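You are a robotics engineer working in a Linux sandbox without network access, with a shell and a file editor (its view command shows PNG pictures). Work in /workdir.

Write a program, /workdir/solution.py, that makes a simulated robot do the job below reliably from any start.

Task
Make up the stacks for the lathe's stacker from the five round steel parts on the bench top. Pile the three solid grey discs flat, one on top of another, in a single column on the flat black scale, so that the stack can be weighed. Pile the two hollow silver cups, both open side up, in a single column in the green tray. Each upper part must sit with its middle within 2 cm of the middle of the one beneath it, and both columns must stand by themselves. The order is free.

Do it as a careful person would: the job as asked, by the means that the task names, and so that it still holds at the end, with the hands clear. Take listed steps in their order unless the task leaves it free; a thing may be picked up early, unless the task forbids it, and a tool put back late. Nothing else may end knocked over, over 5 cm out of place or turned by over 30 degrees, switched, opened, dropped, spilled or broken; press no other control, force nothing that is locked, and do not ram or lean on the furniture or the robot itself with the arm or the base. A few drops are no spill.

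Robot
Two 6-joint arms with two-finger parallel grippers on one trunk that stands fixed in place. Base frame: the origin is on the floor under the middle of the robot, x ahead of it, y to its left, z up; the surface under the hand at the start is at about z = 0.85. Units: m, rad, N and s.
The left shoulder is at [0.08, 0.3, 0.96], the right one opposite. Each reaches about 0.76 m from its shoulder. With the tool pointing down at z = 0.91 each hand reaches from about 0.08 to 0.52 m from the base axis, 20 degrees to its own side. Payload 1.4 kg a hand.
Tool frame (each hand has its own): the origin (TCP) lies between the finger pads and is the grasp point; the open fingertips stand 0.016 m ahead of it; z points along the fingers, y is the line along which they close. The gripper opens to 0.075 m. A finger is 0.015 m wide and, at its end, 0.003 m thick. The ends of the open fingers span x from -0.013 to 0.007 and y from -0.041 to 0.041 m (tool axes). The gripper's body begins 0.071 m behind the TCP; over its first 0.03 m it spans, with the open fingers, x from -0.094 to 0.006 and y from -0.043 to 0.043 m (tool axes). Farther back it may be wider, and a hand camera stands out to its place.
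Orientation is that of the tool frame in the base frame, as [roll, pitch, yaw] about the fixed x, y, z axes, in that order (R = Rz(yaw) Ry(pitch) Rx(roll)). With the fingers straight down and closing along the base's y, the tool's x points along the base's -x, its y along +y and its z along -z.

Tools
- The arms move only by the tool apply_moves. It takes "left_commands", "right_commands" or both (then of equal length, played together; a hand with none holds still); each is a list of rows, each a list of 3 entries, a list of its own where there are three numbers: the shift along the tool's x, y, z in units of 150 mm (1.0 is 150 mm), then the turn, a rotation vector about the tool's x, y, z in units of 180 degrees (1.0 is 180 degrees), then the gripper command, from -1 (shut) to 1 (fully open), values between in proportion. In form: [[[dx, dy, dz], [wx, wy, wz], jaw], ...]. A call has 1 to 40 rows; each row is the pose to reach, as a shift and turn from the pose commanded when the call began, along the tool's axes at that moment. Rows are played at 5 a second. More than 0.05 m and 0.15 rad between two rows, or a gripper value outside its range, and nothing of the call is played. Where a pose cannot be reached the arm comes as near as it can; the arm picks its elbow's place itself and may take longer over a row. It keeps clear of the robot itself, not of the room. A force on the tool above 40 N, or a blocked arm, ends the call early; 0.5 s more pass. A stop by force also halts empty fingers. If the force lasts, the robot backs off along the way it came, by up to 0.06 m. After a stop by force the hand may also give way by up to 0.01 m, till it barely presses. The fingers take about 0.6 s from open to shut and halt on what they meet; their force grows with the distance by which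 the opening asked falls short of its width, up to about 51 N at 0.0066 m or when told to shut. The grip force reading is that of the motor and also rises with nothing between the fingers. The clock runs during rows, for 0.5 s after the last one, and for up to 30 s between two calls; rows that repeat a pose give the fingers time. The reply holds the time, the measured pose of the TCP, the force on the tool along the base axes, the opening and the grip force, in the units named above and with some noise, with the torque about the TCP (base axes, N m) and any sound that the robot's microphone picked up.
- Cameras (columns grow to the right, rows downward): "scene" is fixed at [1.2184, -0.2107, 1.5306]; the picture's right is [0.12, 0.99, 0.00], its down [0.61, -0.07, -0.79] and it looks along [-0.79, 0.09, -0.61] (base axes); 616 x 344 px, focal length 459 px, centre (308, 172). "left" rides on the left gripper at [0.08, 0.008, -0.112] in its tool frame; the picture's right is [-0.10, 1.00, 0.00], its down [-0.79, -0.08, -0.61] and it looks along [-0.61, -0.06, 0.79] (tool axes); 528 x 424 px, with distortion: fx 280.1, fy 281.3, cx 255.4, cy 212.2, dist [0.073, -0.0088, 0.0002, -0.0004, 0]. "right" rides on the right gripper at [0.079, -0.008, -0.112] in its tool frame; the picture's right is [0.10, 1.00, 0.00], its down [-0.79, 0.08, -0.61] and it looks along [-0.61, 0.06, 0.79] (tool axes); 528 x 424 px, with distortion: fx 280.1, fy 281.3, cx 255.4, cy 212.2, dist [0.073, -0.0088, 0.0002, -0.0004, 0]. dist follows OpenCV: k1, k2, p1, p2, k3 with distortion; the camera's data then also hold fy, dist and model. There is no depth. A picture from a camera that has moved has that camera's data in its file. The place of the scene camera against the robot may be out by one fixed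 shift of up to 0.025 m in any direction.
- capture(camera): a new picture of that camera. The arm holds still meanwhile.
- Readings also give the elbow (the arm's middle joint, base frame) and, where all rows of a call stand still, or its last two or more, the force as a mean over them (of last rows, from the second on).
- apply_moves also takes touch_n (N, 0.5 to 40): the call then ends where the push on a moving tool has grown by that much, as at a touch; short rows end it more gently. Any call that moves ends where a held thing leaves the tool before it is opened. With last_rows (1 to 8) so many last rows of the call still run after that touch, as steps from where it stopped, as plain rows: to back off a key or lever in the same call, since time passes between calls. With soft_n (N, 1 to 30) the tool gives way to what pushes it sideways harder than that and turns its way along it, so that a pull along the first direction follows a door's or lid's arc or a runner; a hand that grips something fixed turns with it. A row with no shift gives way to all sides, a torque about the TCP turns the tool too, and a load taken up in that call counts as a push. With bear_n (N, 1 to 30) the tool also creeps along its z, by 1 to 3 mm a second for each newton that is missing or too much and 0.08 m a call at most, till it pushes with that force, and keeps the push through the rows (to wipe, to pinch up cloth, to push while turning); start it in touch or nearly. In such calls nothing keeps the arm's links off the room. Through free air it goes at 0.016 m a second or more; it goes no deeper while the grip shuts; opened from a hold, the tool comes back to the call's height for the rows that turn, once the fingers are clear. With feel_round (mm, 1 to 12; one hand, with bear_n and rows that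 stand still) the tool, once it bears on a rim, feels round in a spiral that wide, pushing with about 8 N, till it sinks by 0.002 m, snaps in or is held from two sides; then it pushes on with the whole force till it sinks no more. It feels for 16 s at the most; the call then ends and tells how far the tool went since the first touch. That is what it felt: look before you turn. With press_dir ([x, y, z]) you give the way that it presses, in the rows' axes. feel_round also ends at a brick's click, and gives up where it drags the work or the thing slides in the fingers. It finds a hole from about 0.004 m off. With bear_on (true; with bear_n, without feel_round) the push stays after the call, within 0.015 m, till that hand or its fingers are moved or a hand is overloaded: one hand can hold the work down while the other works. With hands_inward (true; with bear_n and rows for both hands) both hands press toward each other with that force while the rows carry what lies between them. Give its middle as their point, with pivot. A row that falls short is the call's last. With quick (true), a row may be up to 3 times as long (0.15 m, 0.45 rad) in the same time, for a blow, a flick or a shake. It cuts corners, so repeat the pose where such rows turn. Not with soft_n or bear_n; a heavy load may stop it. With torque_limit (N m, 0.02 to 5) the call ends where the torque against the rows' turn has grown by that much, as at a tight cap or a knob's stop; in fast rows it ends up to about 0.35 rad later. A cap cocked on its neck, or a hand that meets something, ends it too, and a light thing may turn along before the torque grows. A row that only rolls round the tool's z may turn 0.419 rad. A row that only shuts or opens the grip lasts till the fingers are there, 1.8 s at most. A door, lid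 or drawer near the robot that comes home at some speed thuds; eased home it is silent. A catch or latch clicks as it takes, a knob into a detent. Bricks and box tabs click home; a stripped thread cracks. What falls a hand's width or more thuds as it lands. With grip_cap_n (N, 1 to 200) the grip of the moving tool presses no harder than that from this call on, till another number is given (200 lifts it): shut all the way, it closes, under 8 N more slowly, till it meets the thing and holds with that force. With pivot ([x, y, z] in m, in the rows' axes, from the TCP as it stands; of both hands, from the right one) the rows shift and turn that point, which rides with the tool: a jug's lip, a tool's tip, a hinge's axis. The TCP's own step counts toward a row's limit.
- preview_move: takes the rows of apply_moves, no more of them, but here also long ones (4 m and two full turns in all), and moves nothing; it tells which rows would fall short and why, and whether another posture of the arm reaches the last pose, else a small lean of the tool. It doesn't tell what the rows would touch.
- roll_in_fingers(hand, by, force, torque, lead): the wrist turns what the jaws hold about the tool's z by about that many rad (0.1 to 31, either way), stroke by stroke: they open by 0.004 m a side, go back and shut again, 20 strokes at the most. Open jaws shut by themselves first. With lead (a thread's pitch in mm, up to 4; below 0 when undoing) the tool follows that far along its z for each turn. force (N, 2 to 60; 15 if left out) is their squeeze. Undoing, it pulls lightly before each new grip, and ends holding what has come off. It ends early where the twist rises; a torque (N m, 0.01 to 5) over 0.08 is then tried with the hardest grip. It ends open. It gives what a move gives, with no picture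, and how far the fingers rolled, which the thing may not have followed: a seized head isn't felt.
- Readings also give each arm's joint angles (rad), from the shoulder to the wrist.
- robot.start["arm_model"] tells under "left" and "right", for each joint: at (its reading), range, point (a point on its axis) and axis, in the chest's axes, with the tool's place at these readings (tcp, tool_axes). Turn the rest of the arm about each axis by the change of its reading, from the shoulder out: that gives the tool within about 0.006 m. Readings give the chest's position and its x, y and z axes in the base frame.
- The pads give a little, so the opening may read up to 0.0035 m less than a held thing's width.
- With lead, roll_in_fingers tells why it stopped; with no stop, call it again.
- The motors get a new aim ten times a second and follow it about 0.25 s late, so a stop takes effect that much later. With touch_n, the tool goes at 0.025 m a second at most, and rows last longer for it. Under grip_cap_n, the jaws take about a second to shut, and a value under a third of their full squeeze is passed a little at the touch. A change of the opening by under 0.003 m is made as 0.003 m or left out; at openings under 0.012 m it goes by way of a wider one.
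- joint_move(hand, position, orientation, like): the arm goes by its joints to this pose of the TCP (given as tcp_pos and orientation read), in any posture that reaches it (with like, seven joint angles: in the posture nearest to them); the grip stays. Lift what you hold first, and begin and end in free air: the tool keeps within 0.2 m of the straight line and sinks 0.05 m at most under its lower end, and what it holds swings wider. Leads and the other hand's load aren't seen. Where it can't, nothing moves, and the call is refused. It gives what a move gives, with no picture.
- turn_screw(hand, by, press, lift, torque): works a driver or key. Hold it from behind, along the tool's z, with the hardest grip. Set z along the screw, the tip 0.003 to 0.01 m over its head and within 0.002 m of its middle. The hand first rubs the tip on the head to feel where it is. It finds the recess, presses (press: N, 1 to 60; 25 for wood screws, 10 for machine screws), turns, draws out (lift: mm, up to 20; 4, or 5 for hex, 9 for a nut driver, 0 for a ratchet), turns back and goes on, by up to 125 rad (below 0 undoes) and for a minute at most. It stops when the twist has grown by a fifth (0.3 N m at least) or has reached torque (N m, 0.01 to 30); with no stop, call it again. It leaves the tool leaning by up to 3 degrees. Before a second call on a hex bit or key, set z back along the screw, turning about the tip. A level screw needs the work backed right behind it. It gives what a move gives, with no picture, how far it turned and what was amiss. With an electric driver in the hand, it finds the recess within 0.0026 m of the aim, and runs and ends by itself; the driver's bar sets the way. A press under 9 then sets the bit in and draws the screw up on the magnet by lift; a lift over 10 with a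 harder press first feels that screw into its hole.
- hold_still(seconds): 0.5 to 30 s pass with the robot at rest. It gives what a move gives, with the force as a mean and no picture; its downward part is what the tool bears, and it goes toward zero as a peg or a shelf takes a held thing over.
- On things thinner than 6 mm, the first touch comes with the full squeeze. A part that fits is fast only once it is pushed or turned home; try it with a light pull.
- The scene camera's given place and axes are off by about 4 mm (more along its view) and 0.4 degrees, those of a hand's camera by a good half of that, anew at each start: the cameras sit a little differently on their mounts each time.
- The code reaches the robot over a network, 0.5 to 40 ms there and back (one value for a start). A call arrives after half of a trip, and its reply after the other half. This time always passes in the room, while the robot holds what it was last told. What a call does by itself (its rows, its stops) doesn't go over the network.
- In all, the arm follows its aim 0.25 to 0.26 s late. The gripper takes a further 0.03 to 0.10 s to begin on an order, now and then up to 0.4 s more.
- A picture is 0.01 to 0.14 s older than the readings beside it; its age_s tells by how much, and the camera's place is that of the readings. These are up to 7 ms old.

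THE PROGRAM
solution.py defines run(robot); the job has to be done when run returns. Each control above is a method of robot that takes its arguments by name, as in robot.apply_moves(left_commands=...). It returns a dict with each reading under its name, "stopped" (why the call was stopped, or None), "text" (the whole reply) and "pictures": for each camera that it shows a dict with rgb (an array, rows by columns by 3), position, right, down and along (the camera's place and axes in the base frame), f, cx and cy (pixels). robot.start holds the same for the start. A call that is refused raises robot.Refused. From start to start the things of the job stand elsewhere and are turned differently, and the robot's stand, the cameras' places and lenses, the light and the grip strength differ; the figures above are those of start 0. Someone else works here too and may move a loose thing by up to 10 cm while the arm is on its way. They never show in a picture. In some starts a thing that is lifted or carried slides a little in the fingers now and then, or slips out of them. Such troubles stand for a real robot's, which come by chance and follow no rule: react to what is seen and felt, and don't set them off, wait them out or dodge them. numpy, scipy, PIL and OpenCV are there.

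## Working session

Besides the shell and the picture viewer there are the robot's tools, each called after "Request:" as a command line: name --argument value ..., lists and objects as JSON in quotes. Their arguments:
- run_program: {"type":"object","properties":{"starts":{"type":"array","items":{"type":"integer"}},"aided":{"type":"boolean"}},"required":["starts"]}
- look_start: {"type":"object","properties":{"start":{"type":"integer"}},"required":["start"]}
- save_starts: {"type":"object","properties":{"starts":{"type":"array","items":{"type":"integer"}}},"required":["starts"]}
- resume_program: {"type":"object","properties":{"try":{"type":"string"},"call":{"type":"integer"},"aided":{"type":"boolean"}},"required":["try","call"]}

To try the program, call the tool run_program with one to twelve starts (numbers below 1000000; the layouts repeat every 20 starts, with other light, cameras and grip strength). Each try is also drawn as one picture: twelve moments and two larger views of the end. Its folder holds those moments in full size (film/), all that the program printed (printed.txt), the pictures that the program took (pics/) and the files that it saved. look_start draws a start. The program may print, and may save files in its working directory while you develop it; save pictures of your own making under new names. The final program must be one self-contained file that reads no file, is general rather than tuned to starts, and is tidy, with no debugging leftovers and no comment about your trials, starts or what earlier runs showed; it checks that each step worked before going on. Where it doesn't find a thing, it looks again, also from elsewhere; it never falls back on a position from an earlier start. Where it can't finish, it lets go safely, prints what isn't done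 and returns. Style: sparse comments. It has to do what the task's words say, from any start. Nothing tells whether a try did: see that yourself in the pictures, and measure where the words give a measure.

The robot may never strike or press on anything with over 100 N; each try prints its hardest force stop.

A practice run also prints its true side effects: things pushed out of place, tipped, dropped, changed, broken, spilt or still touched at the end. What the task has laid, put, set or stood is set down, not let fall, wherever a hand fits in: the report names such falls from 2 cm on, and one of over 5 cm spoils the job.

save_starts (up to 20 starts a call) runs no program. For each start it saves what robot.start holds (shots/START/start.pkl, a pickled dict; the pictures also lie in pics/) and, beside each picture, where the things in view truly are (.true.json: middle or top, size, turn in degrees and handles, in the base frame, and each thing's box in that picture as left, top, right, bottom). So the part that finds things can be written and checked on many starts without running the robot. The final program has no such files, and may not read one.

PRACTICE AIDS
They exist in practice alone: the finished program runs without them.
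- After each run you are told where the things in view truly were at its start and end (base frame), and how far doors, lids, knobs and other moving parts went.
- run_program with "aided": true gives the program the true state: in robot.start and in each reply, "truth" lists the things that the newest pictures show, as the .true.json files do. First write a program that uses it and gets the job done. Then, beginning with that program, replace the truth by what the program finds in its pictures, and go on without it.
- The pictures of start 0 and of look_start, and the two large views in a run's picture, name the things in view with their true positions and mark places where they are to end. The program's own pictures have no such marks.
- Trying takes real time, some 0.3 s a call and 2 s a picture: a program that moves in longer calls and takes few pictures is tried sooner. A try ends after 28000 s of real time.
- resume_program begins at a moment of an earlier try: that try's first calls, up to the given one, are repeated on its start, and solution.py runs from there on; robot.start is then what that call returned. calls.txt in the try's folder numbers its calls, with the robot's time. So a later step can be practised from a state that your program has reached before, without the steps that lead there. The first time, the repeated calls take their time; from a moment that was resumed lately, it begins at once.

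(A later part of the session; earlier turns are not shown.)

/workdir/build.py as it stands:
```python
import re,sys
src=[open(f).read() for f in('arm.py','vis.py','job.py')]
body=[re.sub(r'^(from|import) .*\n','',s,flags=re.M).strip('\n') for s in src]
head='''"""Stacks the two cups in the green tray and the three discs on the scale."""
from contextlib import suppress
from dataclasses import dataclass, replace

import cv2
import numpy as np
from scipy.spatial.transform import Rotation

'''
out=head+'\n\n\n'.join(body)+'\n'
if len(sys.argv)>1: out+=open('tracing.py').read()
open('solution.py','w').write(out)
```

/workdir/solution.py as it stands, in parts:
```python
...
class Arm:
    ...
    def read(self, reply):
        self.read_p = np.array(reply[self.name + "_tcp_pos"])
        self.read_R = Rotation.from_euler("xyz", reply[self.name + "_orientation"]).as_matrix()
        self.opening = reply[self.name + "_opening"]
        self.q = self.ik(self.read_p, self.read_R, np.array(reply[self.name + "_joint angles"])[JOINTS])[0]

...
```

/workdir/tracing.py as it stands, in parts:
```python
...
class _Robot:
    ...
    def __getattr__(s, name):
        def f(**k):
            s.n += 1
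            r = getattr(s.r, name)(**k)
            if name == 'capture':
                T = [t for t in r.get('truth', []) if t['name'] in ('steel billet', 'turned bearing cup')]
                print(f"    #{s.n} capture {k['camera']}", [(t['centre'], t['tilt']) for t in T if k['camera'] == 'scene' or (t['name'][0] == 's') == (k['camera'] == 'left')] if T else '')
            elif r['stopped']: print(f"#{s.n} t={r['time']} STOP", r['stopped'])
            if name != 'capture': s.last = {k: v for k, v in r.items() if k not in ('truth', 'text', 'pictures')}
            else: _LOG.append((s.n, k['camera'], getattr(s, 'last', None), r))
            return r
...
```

Request:
run_program --starts '[51,52,53,54,55,56]'

```text
start 51: the program ran to its end; ended at 276 s after 160 calls; force stops 0; side effects: none; picture: runs/024_start51/film.png
truly, at the start (base frame, m): steel billet middle [0.568, 0.289, 0.864], turned 49.0 degrees; parts scale pan top [0.548, 0.12, 0.868], turned -90.0 degrees; steel billet middle [0.669, 0.289, 0.864], turned -105.0 degrees; steel billet middle [0.448, 0.368, 0.864], turned -127.0 degrees; turned bearing cup middle [0.42, -0.043, 0.863], turned 83.0 degrees; pass tray top [0.481, -0.294, 0.854], turned 161.0 degrees; turned bearing cup middle [0.566, -0.084, 0.863], turned 86.0 degrees; pass tray middle [0.481, -0.294, 0.877], turned 161.0 degrees; parts scale middle [0.53, 0.12, 0.859], turned -90.0 degrees; parts scale tare button middle [0.444, 0.065, 0.869], slid to -0.0 (shut 0.0, open 0.002); left bench drawer middle [0.582, -0.424, 0.713], slid to 0.0 (shut 0.0, open 0.38)
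truly, at the end (base frame, m): steel billet middle [0.53, 0.117, 0.882], turned -158.0 degrees; parts scale pan top [0.548, 0.12, 0.868], turned -90.0 degrees; steel billet middle [0.526, 0.118, 0.91], turned 28.0 degrees; steel billet middle [0.522, 0.118, 0.938], turned -122.0 degrees; turned bearing cup middle [0.48, -0.295, 0.867], turned 48.0 degrees; pass tray top [0.481, -0.294, 0.854], turned 161.0 degrees; turned bearing cup middle [0.479, -0.296, 0.894], turned 64.0 degrees; pass tray middle [0.481, -0.294, 0.877], turned 161.0 degrees; parts scale tare button middle [0.444, 0.065, 0.869], slid to -0.0 (shut 0.0, open 0.002); parts scale middle [0.53, 0.12, 0.859], turned -90.0 degrees
truly, parts that move: parts scale tare button slides from 0 (shut) to 2 (open) mm: -0 at the start, -0 to -0 on the way, -0 at the end; left bench drawer slides from 0 (shut) to 380 (open) mm: 0 at the start, 0 to 0 on the way, 0 at the end
Trying again: stopped in row 5 (left hand): the held thing left the tool; the commanded pose is now the measured one
Both columns stand.

start 52: the program ran to its end; ended at 251 s after 141 calls; force stops 0; side effects: none; picture: runs/024_start52/film.png
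truly, at the start (base frame, m): steel billet middle [0.495, 0.264, 0.864], turned 175.0 degrees; parts scale pan top [0.548, 0.12, 0.868], turned -90.0 degrees; steel billet middle [0.65, 0.342, 0.864], turned 0.0 degrees; steel billet middle [0.421, 0.346, 0.864], turned -92.0 degrees; turned bearing cup middle [0.434, -0.02, 0.863], turned 13.0 degrees; pass tray top [0.588, -0.403, 0.854], turned 49.0 degrees; turned bearing cup middle [0.685, -0.167, 0.863], turned -46.0 degrees; pass tray middle [0.588, -0.403, 0.877], turned 49.0 degrees; parts scale tare button middle [0.444, 0.065, 0.869], slid to -0.0 (shut 0.0, open 0.002); left bench drawer middle [0.582, -0.424, 0.713], slid to 0.0 (shut 0.0, open 0.38); parts scale middle [0.53, 0.12, 0.859], turned -90.0 degrees
truly, at the end (base frame, m): steel billet middle [0.53, 0.118, 0.882], turned -121.0 degrees; parts scale pan top [0.548, 0.12, 0.868], turned -90.0 degrees; steel billet middle [0.526, 0.119, 0.91], turned 158.0 degrees; steel billet middle [0.524, 0.12, 0.938], turned -26.0 degrees; turned bearing cup middle [0.586, -0.407, 0.867], turned -36.0 degrees; pass tray top [0.588, -0.403, 0.854], turned 49.0 degrees; turned bearing cup middle [0.587, -0.411, 0.894], turned -100.0 degrees; parts scale tare button middle [0.444, 0.065, 0.869], slid to -0.0 (shut 0.0, open 0.002); parts scale middle [0.53, 0.12, 0.859], turned -90.0 degrees; pass tray middle [0.588, -0.403, 0.877], turned 49.0 degrees
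truly, parts that move: parts scale tare button slides from 0 (shut) to 2 (open) mm: -0 at the start, -0 to -0 on the way, -0 at the end; left bench drawer slides from 0 (shut) to 380 (open) mm: 0 at the start, 0 to 0 on the way, 0 at the end
Both columns stand.

start 53: the program ran to its end; ended at 254 s after 140 calls; force stops 0; side effects: none; picture: runs/024_start53/film.png
truly, at the start (base frame, m): steel billet middle [0.42, 0.412, 0.864], turned 17.0 degrees; parts scale pan top [0.548, 0.17, 0.868], turned -90.0 degrees; steel billet middle [0.63, 0.432, 0.864], turned -101.0 degrees; steel billet middle [0.539, 0.352, 0.864], turned -36.0 degrees; turned bearing cup middle [0.487, -0.022, 0.863], turned 6.0 degrees; pass tray top [0.555, -0.328, 0.854], turned -154.0 degrees; turned bearing cup middle [0.583, -0.065, 0.863], turned -2.0 degrees; parts scale middle [0.53, 0.17, 0.859], turned -90.0 degrees; parts scale tare button middle [0.444, 0.115, 0.869], slid to -0.0 (shut 0.0, open 0.002); pass tray middle [0.555, -0.328, 0.877], turned -154.0 degrees; left bench drawer middle [0.582, -0.374, 0.713], slid to 0.0 (shut 0.0, open 0.38)
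truly, at the end (base frame, m): steel billet middle [0.531, 0.168, 0.882], turned -16.0 degrees; parts scale pan top [0.548, 0.17, 0.868], turned -90.0 degrees; steel billet middle [0.529, 0.167, 0.91], turned -57.0 degrees; steel billet middle [0.526, 0.166, 0.938], turned -129.0 degrees; turned bearing cup middle [0.554, -0.335, 0.867], turned -74.0 degrees; pass tray top [0.555, -0.328, 0.854], turned -154.0 degrees; turned bearing cup middle [0.554, -0.336, 0.894], turned -31.0 degrees; parts scale tare button middle [0.444, 0.115, 0.869], slid to -0.0 (shut 0.0, open 0.002); pass tray middle [0.555, -0.328, 0.877], turned -154.0 degrees; parts scale middle [0.53, 0.17, 0.859], turned -90.0 degrees
truly, parts that move: parts scale tare button slides from 0 (shut) to 2 (open) mm: -0 at the start, -0 to -0 on the way, -0 at the end; left bench drawer slides from 0 (shut) to 380 (open) mm: 0 at the start, 0 to 0 on the way, 0 at the end
Both columns stand.

start 54: the program ran to its end; ended at 337 s after 167 calls; force stops 0; side effects: none; picture: runs/024_start54/film.png
truly, at the start (base frame, m): steel billet middle [0.414, 0.309, 0.864], turned -125.0 degrees; parts scale pan top [0.548, 0.12, 0.868], turned -90.0 degrees; steel billet middle [0.695, 0.255, 0.864], turned -6.0 degrees; steel billet middle [0.537, 0.379, 0.864], turned 45.0 degrees; turned bearing cup middle [0.503, -0.021, 0.863], turned -67.0 degrees; turned bearing cup middle [0.631, -0.047, 0.863], turned 110.0 degrees; pass tray middle [0.512, -0.328, 0.877], turned 144.0 degrees; left bench drawer middle [0.582, -0.424, 0.713], slid to 0.0 (shut 0.0, open 0.38); parts scale tare button middle [0.444, 0.065, 0.869], slid to -0.0 (shut 0.0, open 0.002)
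truly, at the end (base frame, m): steel billet middle [0.531, 0.118, 0.882], turned -146.0 degrees; parts scale pan top [0.548, 0.12, 0.868], turned -90.0 degrees; steel billet middle [0.529, 0.118, 0.91], turned 14.0 degrees; steel billet middle [0.529, 0.118, 0.938], turned -23.0 degrees; turned bearing cup middle [0.51, -0.329, 0.867], turned -102.0 degrees; pass tray top [0.512, -0.328, 0.854], turned 144.0 degrees; turned bearing cup middle [0.52, -0.331, 0.894], turned 144.0 degrees; pass tray middle [0.512, -0.328, 0.877], turned 144.0 degrees; parts scale tare button middle [0.444, 0.065, 0.869], slid to -0.0 (shut 0.0, open 0.002); parts scale middle [0.53, 0.12, 0.859], turned -90.0 degrees
truly, parts that move: left bench drawer slides from 0 (shut) to 380 (open) mm: 0 at the start, 0 to 0 on the way, 0 at the end; parts scale tare button slides from 0 (shut) to 2 (open) mm: -0 at the start, -0 to -0 on the way, -0 at the end
Trying again: the cup is not where it was
Both columns stand.

start 55: the program ran to its end; ended at 283 s after 160 calls; force stops 0; side effects: none; picture: runs/024_start55/film.png
truly, at the start (base frame, m): steel billet middle [0.378, 0.209, 0.864], turned -115.0 degrees; parts scale pan top [0.498, 0.07, 0.868], turned -90.0 degrees; steel billet middle [0.498, 0.211, 0.864], turned -69.0 degrees; steel billet middle [0.521, 0.303, 0.864], turned -160.0 degrees; turned bearing cup middle [0.373, -0.147, 0.863], turned 121.0 degrees; pass tray top [0.534, -0.372, 0.854], turned -160.0 degrees; turned bearing cup middle [0.631, -0.079, 0.863], turned 73.0 degrees; pass tray middle [0.534, -0.372, 0.877], turned -160.0 degrees; parts scale middle [0.48, 0.07, 0.859], turned -90.0 degrees; left bench drawer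 middle [0.532, -0.474, 0.713], slid to 0.0 (shut 0.0, open 0.38)
truly, at the end (base frame, m): steel billet middle [0.477, 0.069, 0.882], turned -81.0 degrees; parts scale pan top [0.498, 0.07, 0.868], turned -90.0 degrees; steel billet middle [0.475, 0.068, 0.91], turned -56.0 degrees; steel billet middle [0.472, 0.069, 0.938], turned 178.0 degrees; turned bearing cup middle [0.529, -0.375, 0.867], turned -17.0 degrees; pass tray top [0.534, -0.372, 0.854], turned -160.0 degrees; turned bearing cup middle [0.531, -0.379, 0.894], turned 86.0 degrees; pass tray middle [0.534, -0.372, 0.877], turned -160.0 degrees; parts scale tare button middle [0.394, 0.015, 0.869], slid to -0.0 (shut 0.0, open 0.002); parts scale middle [0.48, 0.07, 0.859], turned -90.0 degrees
truly, parts that move: left bench drawer slides from 0 (shut) to 380 (open) mm: 0 at the start, 0 to 0 on the way, 0 at the end; parts scale tare button slides from 0 (shut) to 2 (open) mm: -0 at the start, -0 to -0 on the way, -0 at the end
Trying again: the disc is not where it was
Both columns stand.

start 56: the program ran to its end; ended at 267 s after 149 calls; force stops 0; side effects: none; picture: runs/024_start56/film.png
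truly, at the start (base frame, m): steel billet middle [0.511, 0.223, 0.864], turned -125.0 degrees; parts scale pan top [0.498, 0.07, 0.868], turned -90.0 degrees; steel billet middle [0.651, 0.173, 0.864], turned -57.0 degrees; steel billet middle [0.488, 0.338, 0.864], turned -82.0 degrees; turned bearing cup middle [0.363, -0.07, 0.863], turned 15.0 degrees; pass tray top [0.552, -0.321, 0.854], turned 32.0 degrees; turned bearing cup middle [0.632, -0.133, 0.863], turned 105.0 degrees; pass tray middle [0.552, -0.321, 0.877], turned 32.0 degrees; parts scale middle [0.48, 0.07, 0.859], turned -90.0 degrees; left bench drawer middle [0.532, -0.474, 0.713], slid to 0.0 (shut 0.0, open 0.38)
truly, at the end (base frame, m): steel billet middle [0.478, 0.068, 0.882], turned -115.0 degrees; parts scale pan top [0.498, 0.07, 0.868], turned -90.0 degrees; steel billet middle [0.475, 0.069, 0.91], turned -144.0 degrees; steel billet middle [0.473, 0.069, 0.938], turned -74.0 degrees; turned bearing cup middle [0.548, -0.324, 0.867], turned -25.0 degrees; pass tray top [0.552, -0.321, 0.854], turned 32.0 degrees; turned bearing cup middle [0.547, -0.326, 0.894], turned 86.0 degrees; pass tray middle [0.552, -0.321, 0.877], turned 32.0 degrees; parts scale tare button middle [0.394, 0.015, 0.869], slid to -0.0 (shut 0.0, open 0.002); parts scale middle [0.48, 0.07, 0.859], turned -90.0 degrees
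truly, parts that move: left bench drawer slides from 0 (shut) to 380 (open) mm: 0 at the start, 0 to 0 on the way, 0 at the end; parts scale tare button slides from 0 (shut) to 2 (open) mm: -0 at the start, -0 to -0 on the way, -0 at the end
Both columns stand.
```

Request:
run_program --starts '[57,58,59,60,62,63]'

```text
start 57: the program ran to its end; ended at 275 s after 149 calls; force stops 0; side effects: none; picture: runs/025_start57/film.png
truly, at the start (base frame, m): steel billet middle [0.434, 0.262, 0.864], turned 90.0 degrees; parts scale pan top [0.548, 0.12, 0.868], turned -90.0 degrees; steel billet middle [0.623, 0.293, 0.864], turned 116.0 degrees; steel billet middle [0.487, 0.39, 0.864], turned 148.0 degrees; turned bearing cup middle [0.544, -0.178, 0.863], turned -117.0 degrees; pass tray top [0.654, -0.353, 0.854], turned -161.0 degrees; turned bearing cup middle [0.474, -0.047, 0.863], turned 164.0 degrees; pass tray middle [0.654, -0.353, 0.877], turned -161.0 degrees; parts scale tare button middle [0.444, 0.065, 0.869], slid to -0.0 (shut 0.0, open 0.002); left bench drawer middle [0.582, -0.424, 0.713], slid to 0.0 (shut 0.0, open 0.38); parts scale middle [0.53, 0.12, 0.859], turned -90.0 degrees
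truly, at the end (base frame, m): steel billet middle [0.532, 0.119, 0.882], turned 75.0 degrees; parts scale pan top [0.548, 0.12, 0.868], turned -90.0 degrees; steel billet middle [0.528, 0.119, 0.91], turned 114.0 degrees; steel billet middle [0.526, 0.12, 0.938], turned 95.0 degrees; turned bearing cup middle [0.634, -0.352, 0.867], turned 137.0 degrees; pass tray top [0.654, -0.353, 0.854], turned -161.0 degrees; turned bearing cup middle [0.637, -0.353, 0.894], turned -139.0 degrees; parts scale tare button middle [0.444, 0.065, 0.869], slid to -0.0 (shut 0.0, open 0.002); parts scale middle [0.53, 0.12, 0.859], turned -90.0 degrees
truly, parts that move: parts scale tare button slides from 0 (shut) to 2 (open) mm: -0 at the start, -0 to -0 on the way, -0 at the end; left bench drawer slides from 0 (shut) to 380 (open) mm: 0 at the start, 0 to 0 on the way, 0 at the end
Trying again: the cup is not where it was
Both columns stand.

start 58: the program ran to its end; ended at 256 s after 144 calls; force stops 0; side effects: none; picture: runs/025_start58/film.png
truly, at the start (base frame, m): steel billet middle [0.455, 0.228, 0.864], turned -180.0 degrees; parts scale pan top [0.498, 0.07, 0.868], turned -90.0 degrees; steel billet middle [0.605, 0.235, 0.864], turned -155.0 degrees; steel billet middle [0.615, 0.335, 0.864], turned -98.0 degrees; turned bearing cup middle [0.442, -0.147, 0.863], turned 34.0 degrees; pass tray top [0.491, -0.314, 0.854], turned 90.0 degrees; turned bearing cup middle [0.547, -0.151, 0.863], turned -173.0 degrees; pass tray middle [0.491, -0.314, 0.877], turned 90.0 degrees; parts scale middle [0.48, 0.07, 0.859], turned -90.0 degrees; left bench drawer middle [0.532, -0.474, 0.713], slid to 0.0 (shut 0.0, open 0.38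)
truly, at the end (base frame, m): steel billet middle [0.48, 0.067, 0.882], turned 162.0 degrees; parts scale pan top [0.498, 0.07, 0.868], turned -90.0 degrees; steel billet middle [0.478, 0.067, 0.91], turned -156.0 degrees; steel billet middle [0.476, 0.067, 0.938], turned -131.0 degrees; turned bearing cup middle [0.486, -0.315, 0.867], turned -18.0 degrees; pass tray top [0.491, -0.314, 0.854], turned 89.0 degrees; turned bearing cup middle [0.492, -0.316, 0.894], turned 123.0 degrees; pass tray middle [0.491, -0.314, 0.877], turned 89.0 degrees; parts scale tare button middle [0.394, 0.015, 0.869], slid to -0.0 (shut 0.0, open 0.002); parts scale middle [0.48, 0.07, 0.859], turned -90.0 degrees
truly, parts that move: left bench drawer slides from 0 (shut) to 380 (open) mm: 0 at the start, 0 to 0 on the way, 0 at the end; parts scale tare button slides from 0 (shut) to 2 (open) mm: -0 at the start, -0 to -0 on the way, -0 at the end
Trying again: the disc is not where it was
Both columns stand.

start 59: the program ran to its end; ended at 335 s after 190 calls; force stops 0; side effects: none; picture: runs/025_start59/film.png
truly, at the start (base frame, m): steel billet middle [0.417, 0.212, 0.864], turned -140.0 degrees; parts scale pan top [0.548, 0.07, 0.868], turned -90.0 degrees; steel billet middle [0.699, 0.19, 0.864], turned 61.0 degrees; steel billet middle [0.465, 0.33, 0.864], turned -56.0 degrees; turned bearing cup middle [0.473, -0.179, 0.863], turned -165.0 degrees; pass tray top [0.531, -0.41, 0.854], turned -103.0 degrees; turned bearing cup middle [0.625, -0.161, 0.863], turned -102.0 degrees; pass tray middle [0.531, -0.41, 0.877], turned -103.0 degrees; parts scale middle [0.53, 0.07, 0.859], turned -90.0 degrees; parts scale tare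 button middle [0.444, 0.015, 0.869], slid to -0.0 (shut 0.0, open 0.002); left bench drawer middle [0.582, -0.474, 0.713], slid to 0.0 (shut 0.0, open 0.38)
truly, at the end (base frame, m): steel billet middle [0.533, 0.07, 0.882], turned -152.0 degrees; parts scale pan top [0.548, 0.07, 0.868], turned -90.0 degrees; steel billet middle [0.529, 0.071, 0.91], turned -84.0 degrees; steel billet middle [0.524, 0.072, 0.938], turned 59.0 degrees; turned bearing cup middle [0.535, -0.416, 0.867], turned 165.0 degrees; pass tray top [0.531, -0.41, 0.854], turned -103.0 degrees; turned bearing cup middle [0.534, -0.418, 0.894], turned -126.0 degrees; pass tray middle [0.531, -0.41, 0.877], turned -103.0 degrees; parts scale tare button middle [0.444, 0.015, 0.869], slid to -0.0 (shut 0.0, open 0.002); parts scale middle [0.53, 0.07, 0.859], turned -90.0 degrees
truly, parts that move: parts scale tare button slides from 0 (shut) to 2 (open) mm: -0 at the start, -0 to -0 on the way, -0 at the end; left bench drawer slides from 0 (shut) to 380 (open) mm: 0 at the start, 0 to 0 on the way, 0 at the end
Trying again: stopped in row 6 (left hand): the held thing left the tool; the commanded pose is now the measured one
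Trying again: stopped in row 9 (left hand): the held thing left the tool; the commanded pose is now the measured one
Trying again: the disc is not where it was
Trying again: stopped in row 8 (left hand): the held thing left the tool; the commanded pose is now the measured one
Both columns stand.

start 60: the program ran to its end; ended at 1102 s after 344 calls; force stops 0; side effects: none; picture: runs/025_start60/film.png
truly, at the start (base frame, m): steel billet middle [0.572, 0.166, 0.864], turned -173.0 degrees; parts scale pan top [0.548, 0.02, 0.868], turned -90.0 degrees; steel billet middle [0.686, 0.159, 0.864], turned -104.0 degrees; steel billet middle [0.439, 0.261, 0.864], turned -125.0 degrees; turned bearing cup middle [0.499, -0.168, 0.863], turned 110.0 degrees; pass tray top [0.621, -0.403, 0.854], turned -91.0 degrees; turned bearing cup middle [0.673, -0.139, 0.863], turned 62.0 degrees; pass tray middle [0.621, -0.403, 0.877], turned -91.0 degrees; left bench drawer middle [0.582, -0.524, 0.713], slid to 0.0 (shut 0.0, open 0.38); parts scale middle [0.53, 0.02, 0.859], turned -90.0 degrees
truly, at the end (base frame, m): steel billet middle [0.53, 0.018, 0.882], turned -150.0 degrees; parts scale pan top [0.548, 0.02, 0.868], turned -90.0 degrees; steel billet middle [0.526, 0.019, 0.91], turned 171.0 degrees; steel billet middle [0.543, 0.01, 0.938], turned -124.0 degrees; turned bearing cup middle [0.61, -0.401, 0.867], turned 51.0 degrees; pass tray top [0.621, -0.403, 0.854], turned -91.0 degrees; turned bearing cup middle [0.609, -0.404, 0.894], turned 86.0 degrees; parts scale tare button middle [0.444, -0.035, 0.869], slid to -0.0 (shut 0.0, open 0.002); pass tray middle [0.621, -0.403, 0.877], turned -91.0 degrees
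truly, parts that move: left bench drawer slides from 0 (shut) to 380 (open) mm: 0 at the start, 0 to 0 on the way, 0 at the end; parts scale tare button slides from 0 (shut) to 2 (open) mm: -0 at the start, -0 to -0 on the way, -0 at the end
Trying again: the disc does not sit as it should
Trying again: a pose is out of reach
Not done: 1 disc(s) not stacked on the scale

start 62: the program ran to its end; ended at 369 s after 188 calls; force stops 0; side effects: none; picture: runs/025_start62/film.png
truly, at the start (base frame, m): steel billet middle [0.408, 0.165, 0.864], turned 88.0 degrees; parts scale pan top [0.548, 0.02, 0.868], turned -90.0 degrees; steel billet middle [0.647, 0.277, 0.864], turned 55.0 degrees; steel billet middle [0.412, 0.262, 0.864], turned -117.0 degrees; turned bearing cup middle [0.461, -0.14, 0.863], turned 31.0 degrees; pass tray top [0.645, -0.313, 0.854], turned 0.0 degrees; turned bearing cup middle [0.596, -0.139, 0.863], turned -157.0 degrees; pass tray middle [0.645, -0.313, 0.877], turned 0.0 degrees; parts scale tare button middle [0.444, -0.035, 0.869], slid to -0.0 (shut 0.0, open 0.002); left bench drawer middle [0.582, -0.524, 0.713], slid to 0.0 (shut 0.0, open 0.38); parts scale middle [0.53, 0.02, 0.859], turned -90.0 degrees
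truly, at the end (base frame, m): steel billet middle [0.53, 0.016, 0.882], turned 79.0 degrees; parts scale pan top [0.548, 0.02, 0.868], turned -90.0 degrees; steel billet middle [0.522, 0.02, 0.91], turned -143.0 degrees; steel billet middle [0.52, 0.02, 0.938], turned 23.0 degrees; turned bearing cup middle [0.623, -0.318, 0.867], turned 67.0 degrees; pass tray top [0.645, -0.313, 0.854], turned 0.0 degrees; turned bearing cup middle [0.624, -0.319, 0.894], turned -175.0 degrees; parts scale tare button middle [0.444, -0.035, 0.869], slid to -0.0 (shut 0.0, open 0.002); pass tray middle [0.645, -0.313, 0.877], turned 0.0 degrees
truly, parts that move: parts scale tare button slides from 0 (shut) to 2 (open) mm: -0 at the start, -0 to -0 on the way, -0 at the end; left bench drawer slides from 0 (shut) to 380 (open) mm: 0 at the start, 0 to 0 on the way, 0 at the end
Trying again: the cup is not where it was
Trying again: stopped in row 5 (right hand): the held thing left the tool; the commanded pose is now the measured one
Trying again: stopped in row 9 (left hand): the held thing left the tool; the commanded pose is now the measured one
Both columns stand.

start 63: the program ran to its end; ended at 279 s after 161 calls; force stops 0; side effects: none; picture: runs/025_start63/film.png
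truly, at the start (base frame, m): steel billet middle [0.439, 0.274, 0.864], turned -20.0 degrees; parts scale pan top [0.548, 0.12, 0.868], turned -90.0 degrees; steel billet middle [0.636, 0.329, 0.864], turned 169.0 degrees; steel billet middle [0.479, 0.365, 0.864], turned 64.0 degrees; turned bearing cup middle [0.498, -0.028, 0.863], turned 165.0 degrees; pass tray top [0.531, -0.401, 0.854], turned -55.0 degrees; turned bearing cup middle [0.532, -0.142, 0.863], turned -56.0 degrees; pass tray middle [0.531, -0.401, 0.877], turned -55.0 degrees; parts scale tare button middle [0.444, 0.065, 0.869], slid to -0.0 (shut 0.0, open 0.002); parts scale middle [0.53, 0.12, 0.859], turned -90.0 degrees; left bench drawer middle [0.582, -0.424, 0.713], slid to 0.0 (shut 0.0, open 0.38)
truly, at the end (base frame, m): steel billet middle [0.532, 0.119, 0.882], turned -37.0 degrees; parts scale pan top [0.548, 0.12, 0.868], turned -90.0 degrees; steel billet middle [0.529, 0.119, 0.91], turned 34.0 degrees; steel billet middle [0.526, 0.118, 0.938], turned 140.0 degrees; turned bearing cup middle [0.528, -0.405, 0.867], turned -85.0 degrees; pass tray top [0.531, -0.402, 0.854], turned -55.0 degrees; turned bearing cup middle [0.529, -0.407, 0.894], turned 116.0 degrees; pass tray middle [0.531, -0.402, 0.877], turned -55.0 degrees; parts scale tare button middle [0.444, 0.065, 0.869], slid to -0.0 (shut 0.0, open 0.002); parts scale middle [0.53, 0.12, 0.859], turned -90.0 degrees
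truly, parts that move: parts scale tare button slides from 0 (shut) to 2 (open) mm: -0 at the start, -0 to -0 on the way, -0 at the end; left bench drawer slides from 0 (shut) to 380 (open) mm: 0 at the start, 0 to 0 on the way, 0 at the end
Trying again: stopped in row 8 (right hand): the held thing left the tool; the commanded pose is now the measured one
Both columns stand.
```

View /workdir/runs/024_start51/film.png

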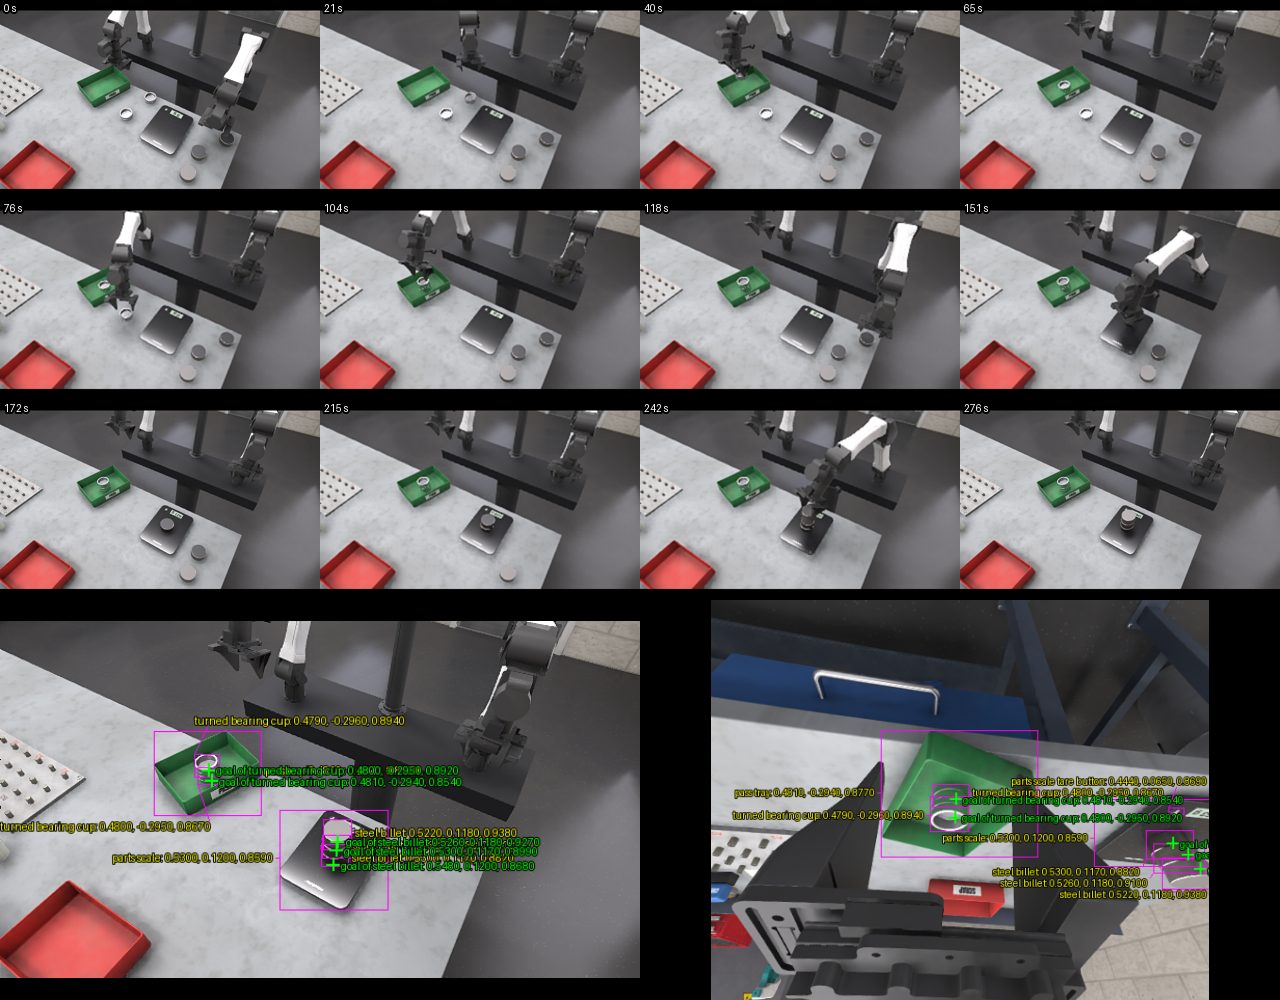

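```bash
cd /workdir; ls runs/025_start60; sed -n 105,175p runs/025_start60/calls.txt | cut -c1-200
```

```text
calls.txt
film
film.png
pics
printed.txt
solution.py
105 186.2 s apply_moves
106 187.6 s apply_moves
107 188.9 s apply_moves
108 190.9 s apply_moves
109 192.8 s apply_moves
110 192.8 s capture
111 195.4 s apply_moves
112 200.1 s apply_moves
113 200.9 s joint_move
114 200.9 s capture
115 206.0 s apply_moves
116 206.1 s capture
117 210.6 s apply_moves
118 210.7 s capture
119 213.0 s apply_moves
120 213.0 s capture
121 215.1 s apply_moves
122 217.4 s apply_moves
123 219.3 s apply_moves
124 221.1 s apply_moves
125 223.4 s apply_moves
126 223.5 s capture
127 225.1 s apply_moves
128 226.3 s apply_moves
129 228.0 s apply_moves
130 230.4 s apply_moves
131 231.7 s apply_moves
132 233.1 s apply_moves
133 235.0 s apply_moves
134 236.9 s apply_moves
135 237.0 s capture
136 238.7 s apply_moves
137 243.4 s apply_moves
138 244.2 s joint_move
139 244.3 s capture
140 249.2 s apply_moves
141 249.2 s capture
142 253.2 s apply_moves
143 253.2 s capture
144 257.6 s apply_moves
145 257.6 s capture
146 262.8 s apply_moves
147 263.9 s apply_moves
148 265.3 s apply_moves
149 265.3 s capture
150 267.5 s apply_moves
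151 267.5 s capture
152 269.0 s apply_moves
153 269.0 s capture
154 270.5 s apply_moves
155 270.5 s capture
156 272.6 s apply_moves
157 275.2 s apply_moves
158 277.1 s apply_moves
159 279.5 s apply_moves
160 281.6 s apply_moves
161 281.6 s capture
162 283.5 s apply_moves
163 284.7 s apply_moves
164 286.4 s apply_moves
165 288.8 s apply_moves
166 290.1 s apply_moves
167 291.5 s apply_moves
168 293.2 s apply_moves
169 295.2 s apply_moves
170 295.2 s capture
171 298.8 s apply_moves
172 298.8 s capture
173 300.7 s apply_moves
174 300.8 s capture
175 305.5 s apply_moves
```

View /workdir/runs/025_start60/film.png

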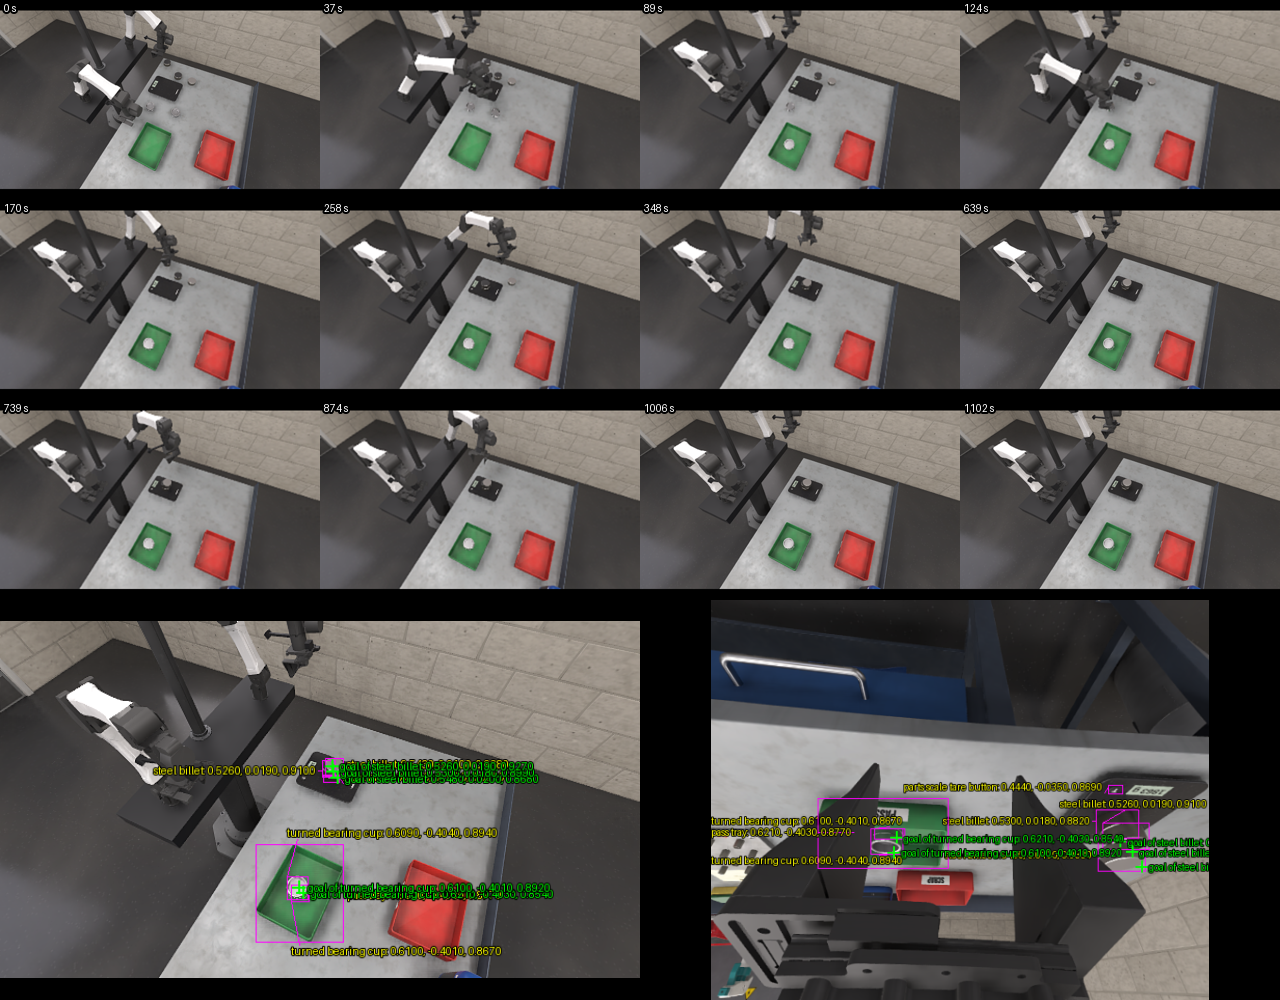

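```bash
cd /workdir; python build.py dev; python - <<'E'
s=open('solution.py').read()
s=s.replace("            s.n += 1\n","            s.n += 1\n            if s.n > 190: raise RuntimeError('cut')\n")
open('solution.py','w').write(s)
E
```

```text
(no output)
```

Request:
run_program --starts '[60]' --aided true

```text
start 60: the program ran to its end; ended at 309 s after 169 calls; force stops 0; side effects: none; picture: runs/026_start60/film.png
truly, at the start (base frame, m): steel billet middle [0.572, 0.166, 0.864], turned -173.0 degrees; parts scale pan top [0.548, 0.02, 0.868], turned -90.0 degrees; steel billet middle [0.686, 0.159, 0.864], turned -104.0 degrees; steel billet middle [0.439, 0.261, 0.864], turned -125.0 degrees; turned bearing cup middle [0.499, -0.168, 0.863], turned 110.0 degrees; pass tray top [0.621, -0.403, 0.854], turned -91.0 degrees; turned bearing cup middle [0.673, -0.139, 0.863], turned 62.0 degrees; pass tray middle [0.621, -0.403, 0.877], turned -91.0 degrees; left bench drawer middle [0.582, -0.524, 0.713], slid to 0.0 (shut 0.0, open 0.38); parts scale middle [0.53, 0.02, 0.859], turned -90.0 degrees
truly, at the end (base frame, m): steel billet middle [0.528, 0.018, 0.882], turned -145.0 degrees; parts scale pan top [0.548, 0.02, 0.868], turned -90.0 degrees; steel billet middle [0.519, 0.021, 0.91], turned 170.0 degrees; steel billet middle [0.519, 0.02, 0.938], turned -124.0 degrees; turned bearing cup middle [0.609, -0.399, 0.867], turned 51.0 degrees; pass tray top [0.621, -0.403, 0.854], turned -91.0 degrees; turned bearing cup middle [0.608, -0.402, 0.894], turned 87.0 degrees; parts scale tare button middle [0.444, -0.035, 0.869], slid to -0.0 (shut 0.0, open 0.002); pass tray middle [0.621, -0.403, 0.877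], turned -91.0 degrees
truly, parts that move: left bench drawer slides from 0 (shut) to 380 (open) mm: 0 at the start, 0 to 0 on the way, 0 at the end; parts scale tare button slides from 0 (shut) to 2 (open) mm: -0 at the start, -0 to -0 on the way, -0 at the end
Both columns stand.
```

```bash
cd /workdir; python build.py; f=$(ls -d runs/*_start60 | tail -1); echo $f; grep -n "" $f/trace.txt | awk -F: '$1>135' | cut -c1-230 | head -120
```

```text
runs/026_start60
136:     mv l [0.528, 0.005, 0.897] err [1.0, -2.0, 2.0] rot 1 load 6.1 q2 0.95
137:     mv l [0.53, 0.003, 0.9] err [-2.0, 0.0, -2.0] rot 0 load 0.0 q2 0.98
138:     mv l [0.528, 0.004, 0.897] err [-1.0, 0.0, -0.0] rot 0 load -1.3 q2 0.97
139:     mv l [0.527, 0.004, 0.897] err [-0.0, 0.0, 0.0] rot 0 load 0.0 q2 0.97
140:     mv l [0.527, 0.003, 0.94] err [0.0, 0.0, 3.0] rot 0 load 0.0 q2 0.74
141:    #104 capture left [([0.528, 0.018, 0.882], 0), ([0.686, 0.159, 0.864], 0), ([0.572, 0.166, 0.864], 0)]
142:   spot disc [0.526, 0.005, 0.899] tilt 1 s0.59 d [-2.0, -2.0, 3.0]
143:STACKED disc [0.526, 0.005, 0.899] tilt 0 s0.00
144:     mv l [0.51, 0.015, 0.99] err [-1.0, 0.0, 0.0] rot 0 load 0.0 q2 0.64
145:     mv l [0.24, 0.32, 1.04] err [-2.0, 1.0, 2.0] rot 1 load 0.0 q2 1.87
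146:    #108 capture scene [([0.528, 0.018, 0.882], 0), ([0.686, 0.159, 0.864], 0), ([0.572, 0.166, 0.864], 0), ([0.609, -0.399, 0.867], 0), ([0.608, -0.402, 0.894], 0)]
147: survey [('disc', [0.57, 0.15], 0.65), ('disc', [0.68, 0.14], 0.53)] [('scale', [0.528, 0.007], 0.84), ('tray', [0.623, -0.42], 0.76)]
148:     mv l [0.494, 0.172, 0.998] err [-0.0, -1.0, -0.0] rot 0 load 0.0 q2 0.83
149:    #110 capture left [([0.528, 0.018, 0.882], 0), ([0.686, 0.159, 0.864], 0), ([0.572, 0.166, 0.864], 0)]
150:  near [0.57, 0.15, 0.878] (False,): disc [0.566, 0.16, 0.878] tilt 0 s0.61
151:  plan tilt 30 rel 30 swing 0 clear 0.015 twist [-0.1, 5.1, 0.0] dz -0.008 fr [1.0, 0.9, 0.4, 0.6, 0.7, 1.2]
152:     mv l [0.566, 0.16, 0.917] err [-1.0, 2.0, -2.0] rot 0 load 0.0 q2 1.32
153:    #112 capture left [([0.528, 0.018, 0.882], 0), ([0.686, 0.159, 0.864], 0), ([0.572, 0.166, 0.864], 0)]
154:   spot disc [0.573, 0.162, 0.88] tilt 1 s0.67 d [7.0, 2.0, 2.0]
155:     mv l [0.574, 0.162, 0.875] err [0.0, -1.0, 4.0] rot 0 load 0.0 q2 1.36
156:    #114 capture left [([0.528, 0.018, 0.882], 0), ([0.686, 0.159, 0.864], 0), ([0.572, 0.166, 0.864], 0)]
157:   spot disc [0.574, 0.162, 0.878] tilt 1 s0.59 d [0.0, 0.0, 0.0]
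158:     mv l [0.574, 0.161, 0.894] err [-1.0, 1.0, -5.0] rot 0 load 6.1 q2 1.33
159:     mv l [0.573, 0.162, 0.927] err [-1.0, 0.0, -2.0] rot 0 load 6.1 q2 1.22
160:     mv l [0.557, 0.11, 0.961] err [1.0, 0.0, 4.0] rot 1 load 6.1 q2 1.07
161:     mv l [0.527, 0.004, 0.961] err [-1.0, -2.0, 3.0] rot 0 load 6.1 q2 0.85
162:  carried to [0.526, 0.005, 0.899] tilt 31 swing 0 lean 0
163:    #120 capture left [([0.528, 0.018, 0.882], 0), ([0.686, 0.159, 0.864], 0), ([0.528, 0.015, 0.941], 0)]
164:   spot disc [0.527, 0.003, 0.959] tilt 0 s0.63 d [1.0, 0.0, -6.0]
165:   grip [3.0, 1.0, 4.0] lean 0
166:   spot disc [0.526, 0.006, 0.901] tilt 1 s0.59 d [0.0, 1.0, 2.0]
167:   base [0.526, 0.006, 0.901] shift [0.022, -0.01, 0.0]
168:     mv l [0.526, 0.005, 0.95] err [1.0, -1.0, -6.0] rot 1 load 6.1 q2 0.94
169:     mv l [0.526, 0.005, 0.95] err [-0.0, 1.0, -2.0] rot 0 load 6.1 q2 0.96
170:     mv l [0.526, 0.005, 0.937] err [-0.0, 0.0, 2.0] rot 0 load 6.1 q2 1.01
171:     mv l [0.526, 0.006, 0.939] err [-6.0, 5.0, -8.0] rot 2 load 0.0 q2 1.03
172:     mv l [0.519, 0.01, 0.932] err [-0.0, -0.0, -0.0] rot 0 load -1.3 q2 1.03
173:     mv l [0.519, 0.01, 0.931] err [0.0, 0.0, 0.0] rot 0 load 0.0 q2 1.03
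174:     mv l [0.52, 0.009, 0.974] err [-1.0, 1.0, 2.0] rot 0 load 0.0 q2 0.81
175:    #129 capture left [([0.528, 0.018, 0.882], 0), ([0.519, 0.021, 0.91], 0), ([0.686, 0.159, 0.864], 0)]
176:   spot disc [0.517, 0.011, 0.926] tilt 0 s0.62 d [-9.0, 5.0, -3.0]
177:STACKED disc [0.517, 0.011, 0.926] tilt 0 s0.00
178:     mv l [0.519, 0.01, 0.99] err [-0.0, 1.0, 3.0] rot 0 load 0.0 q2 0.70
179:     mv l [0.24, 0.32, 1.04] err [-1.0, -1.0, 3.0] rot 1 load 0.0 q2 1.87
180:    #133 capture scene [([0.528, 0.018, 0.882], 0), ([0.519, 0.021, 0.91], 0), ([0.686, 0.159, 0.864], 0), ([0.609, -0.399, 0.867], 0), ([0.608, -0.402, 0.894], 0)]
181: survey [('disc', [0.68, 0.15], 0.5)] [('scale', [0.524, 0.017], 0.85), ('tray', [0.619, -0.41], 0.76)]
182:     mv l [0.601, 0.169, 0.998] err [0.0, 0.0, -1.0] rot 0 load 0.0 q2 0.99
183:    #135 capture left [([0.528, 0.018, 0.882], 0), ([0.519, 0.021, 0.91], 0), ([0.686, 0.159, 0.864], 0)]
184:  near [0.679, 0.151, 0.878] (False,): None
185:     mv l [0.372, 0.236, 0.998] err [0.0, -0.0, 2.0] rot 1 load 0.0 q2 1.65
186:    #137 capture left [([0.528, 0.018, 0.882], 0), ([0.519, 0.021, 0.91], 0), ([0.686, 0.159, 0.864], 0)]
187:  near [0.45, 0.22, 0.878] (False,): None
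188:     mv l [0.581, 0.213, 0.998] err [1.0, -2.0, -1.0] rot 0 load 0.0 q2 0.86
189:    #139 capture left [([0.528, 0.018, 0.882], 0), ([0.519, 0.021, 0.91], 0), ([0.686, 0.159, 0.864], 0)]
190:  near [0.66, 0.2, 0.878] (False,): disc [0.683, 0.157, 0.878] tilt 0 s0.53
191:  plan tilt 46 rel 46 swing -0 clear 0.017 twist [0.1, 5.0, -0.1] dz -0.010 fr [0.9, 0.9, 0.3, 0.3, 0.3, 0.5]
192:     mv l [0.683, 0.157, 0.917] err [-2.0, 3.0, -0.0] rot 0 load 0.0 q2 0.96
193:     mv l [0.683, 0.157, 0.917] err [2.0, 1.0, -0.0] rot 0 load 0.0 q2 0.94
194:    #142 capture left [([0.528, 0.018, 0.882], 0), ([0.519, 0.021, 0.91], 0), ([0.686, 0.159, 0.864], 0)]
195:   spot disc [0.685, 0.153, 0.884] tilt 1 s0.57 d [2.0, -4.0, 6.0]
196:     mv l [0.685, 0.153, 0.875] err [-0.0, -1.0, 2.0] rot 0 load 0.0 q2 1.02
197:    #144 capture left [([0.528, 0.018, 0.882], 0), ([0.519, 0.021, 0.91], 0), ([0.686, 0.159, 0.864], 0)]
198:   spot disc [0.688, 0.152, 0.885] tilt 5 s0.62 d [3.0, -1.0, 7.0]
199:     mv l [0.66, 0.157, 0.887] err [-2.0, 0.0, -8.0] rot 1 load 6.1 q2 1.20
200:     mv l [0.624, 0.166, 0.913] err [1.0, -1.0, -3.0] rot 0 load 6.1 q2 1.36
201:     mv l [0.575, 0.095, 0.982] err [-3.0, -2.0, -0.0] rot 0 load 6.1 q2 1.32
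202:     mv l [0.515, 0.012, 0.982] err [1.0, 1.0, -1.0] rot 1 load 6.1 q2 1.42
203:  carried to [0.517, 0.011, 0.926] tilt 49 swing -0 lean 0
204:    #150 capture left [([0.528, 0.018, 0.882], 0), ([0.519, 0.021, 0.91], 0), ([0.52, 0.024, 0.971], 1)]
205:   spot disc [0.517, 0.014, 0.981] tilt 2 s0.66 d [-1.0, 2.0, -8.0]
206:   grip [-1.0, 1.0, 0.0] lean 2
207:   spot disc [0.518, 0.009, 0.92] tilt 2 s0.61 d [1.0, -2.0, -6.0]
208:   base [0.518, 0.009, 0.92] shift [0.026, -0.003, 0.0]
209:     mv l [0.517, 0.01, 0.965] err [-1.0, 2.0, 0.0] rot 0 load 6.1 q2 1.48
210:     mv l [0.517, 0.01, 0.952] err [-0.0, 0.0, 3.0] rot 0 load 6.1 q2 1.52
211:     mv l [0.516, 0.01, 0.955] err [-2.0, -1.0, -11.0] rot 1 load 0.0 q2 1.54
212:     mv l [0.514, 0.009, 0.944] err [0.0, 0.0, -1.0] rot 0 load -1.3 q2 1.54
213:     mv l [0.514, 0.009, 0.944] err [1.0, 1.0, 1.0] rot 0 load 0.0 q2 1.54
214:     mv l [0.515, 0.01, 0.986] err [0.0, -1.0, 2.0] rot 1 load 0.0 q2 1.40
215:    #158 capture left [([0.528, 0.018, 0.882], 0), ([0.519, 0.021, 0.91], 0), ([0.519, 0.02, 0.938], 0)]
216:   spot disc [0.515, 0.012, 0.946] tilt 3 s0.55 d [-4.0, 2.0, -2.0]
217:STACKED disc [0.515, 0.012, 0.946] tilt 0 s0.00
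218:     mv l [0.24, 0.32, 1.04] err [-0.0, 1.0, 1.0] rot 1 load 0.0 q2 1.78
219:    #161 capture scene [([0.528, 0.018, 0.882], 0), ([0.519, 0.021, 0.91], 0), ([0.519, 0.02, 0.938], 0), ([0.609, -0.399, 0.867], 0), ([0.608, -0.402, 0.894], 0)]
220: survey [] [('scale', [0.528, 0.025], 0.81), ('tray', [0.623, -0.403], 0.76)]
221:     mv r [0.531, -0.387, 1.028] err [-1.0, 1.0, 0.0] rot 0 load 0.0 q2 0.90
222:    #163 capture right [([0.609, -0.399, 0.867], 0), ([0.608, -0.402, 0.894], 0)]
223:   spot cup [0.609, -0.406, 0.907] tilt 1 s0.69 d [-1.0, -5.0, -1.0]
224:   spot cup [0.609, -0.406, 0.907] tilt 1 s0.69 d [-1.0, -5.0, -1.0]
225:     mv r [0.24, -0.32, 1.04] err [1.0, 1.0, 2.0] rot 1 load 0.0 q2 1.87
226:     mv l [0.447, 0.055, 1.066] err [0.0, -1.0, -2.0] rot 0 load 0.0 q2 0.79
227:    #167 capture left [([0.528, 0.018, 0.882], 0), ([0.519, 0.021, 0.91], 0), ([0.519, 0.02, 0.938], 0)]
228:   spot disc [0.517, 0.009, 0.944] tilt 1 s0.63 d [2.0, -3.0, -2.0]
229:   spot disc [0.517, 0.009, 0.944] tilt 1 s0.63 d [2.0, -3.0, -2.0]
230:     mv l [0.24, 0.32, 1.04] err [-1.0, 0.0, 1.0] rot 1 load 0.0 q2 1.78
231:Both columns stand.
```

```bash
cd /workdir; ls runs/025_start60/pics | grep png | sed -n 28,52p | tr '\n' ' '; grep -n capture runs/025_start60/calls.txt | sed -n 25,50p | tr '\n' ';'; cat runs/025_start60/pics/$(ls runs/025_start60/pics | grep left.json | sed -n 15p)
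```

```text
095_right.png 107_right.png 112_scene.png 114_left.png 117_left.png 120_left.png 126_left.png 135_left.png 139_scene.png 141_left.png 143_left.png 146_left.png 152_left.png 162_left.png 167_scene.png 169_left.png 171_left.png 174_left.png 178_left.png 180_left.png 182_left.png 184_left.png 191_left.png 201_left.png 203_left.png 76:76 137.2 s capture;86:86 151.8 s capture;90:90 159.4 s capture;92:92 162.5 s capture;95:95 167.8 s capture;97:97 170.0 s capture;102:102 180.3 s capture;110:110 192.8 s capture;114:114 200.9 s capture;116:116 206.1 s capture;118:118 210.7 s capture;120:120 213.0 s capture;126:126 223.5 s capture;135:135 237.0 s capture;139:139 244.3 s capture;141:141 249.2 s capture;143:143 253.2 s capture;145:145 257.6 s capture;149:149 265.3 s capture;151:151 267.5 s capture;153:153 269.0 s capture;155:155 270.5 s capture;161:161 281.6 s capture;170:170 295.2 s capture;172:172 298.8 s capture;174:174 300.8 s capture;{"position": [0.5502, 0.1951, 0.9355], "right": [0.2808, 0.9566, 0.0783], "down": [0.0078, -0.0839, 0.9965], "along": [0.9598, -0.2792, -0.0311], "f": 280.1, "cx": 255.4, "cy": 212.2, "fy": 281.3, "dist": [0.073, -0.0088, 0.0002, -0.0004, 0], "model": "radial", "age_s": 0.125}
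```

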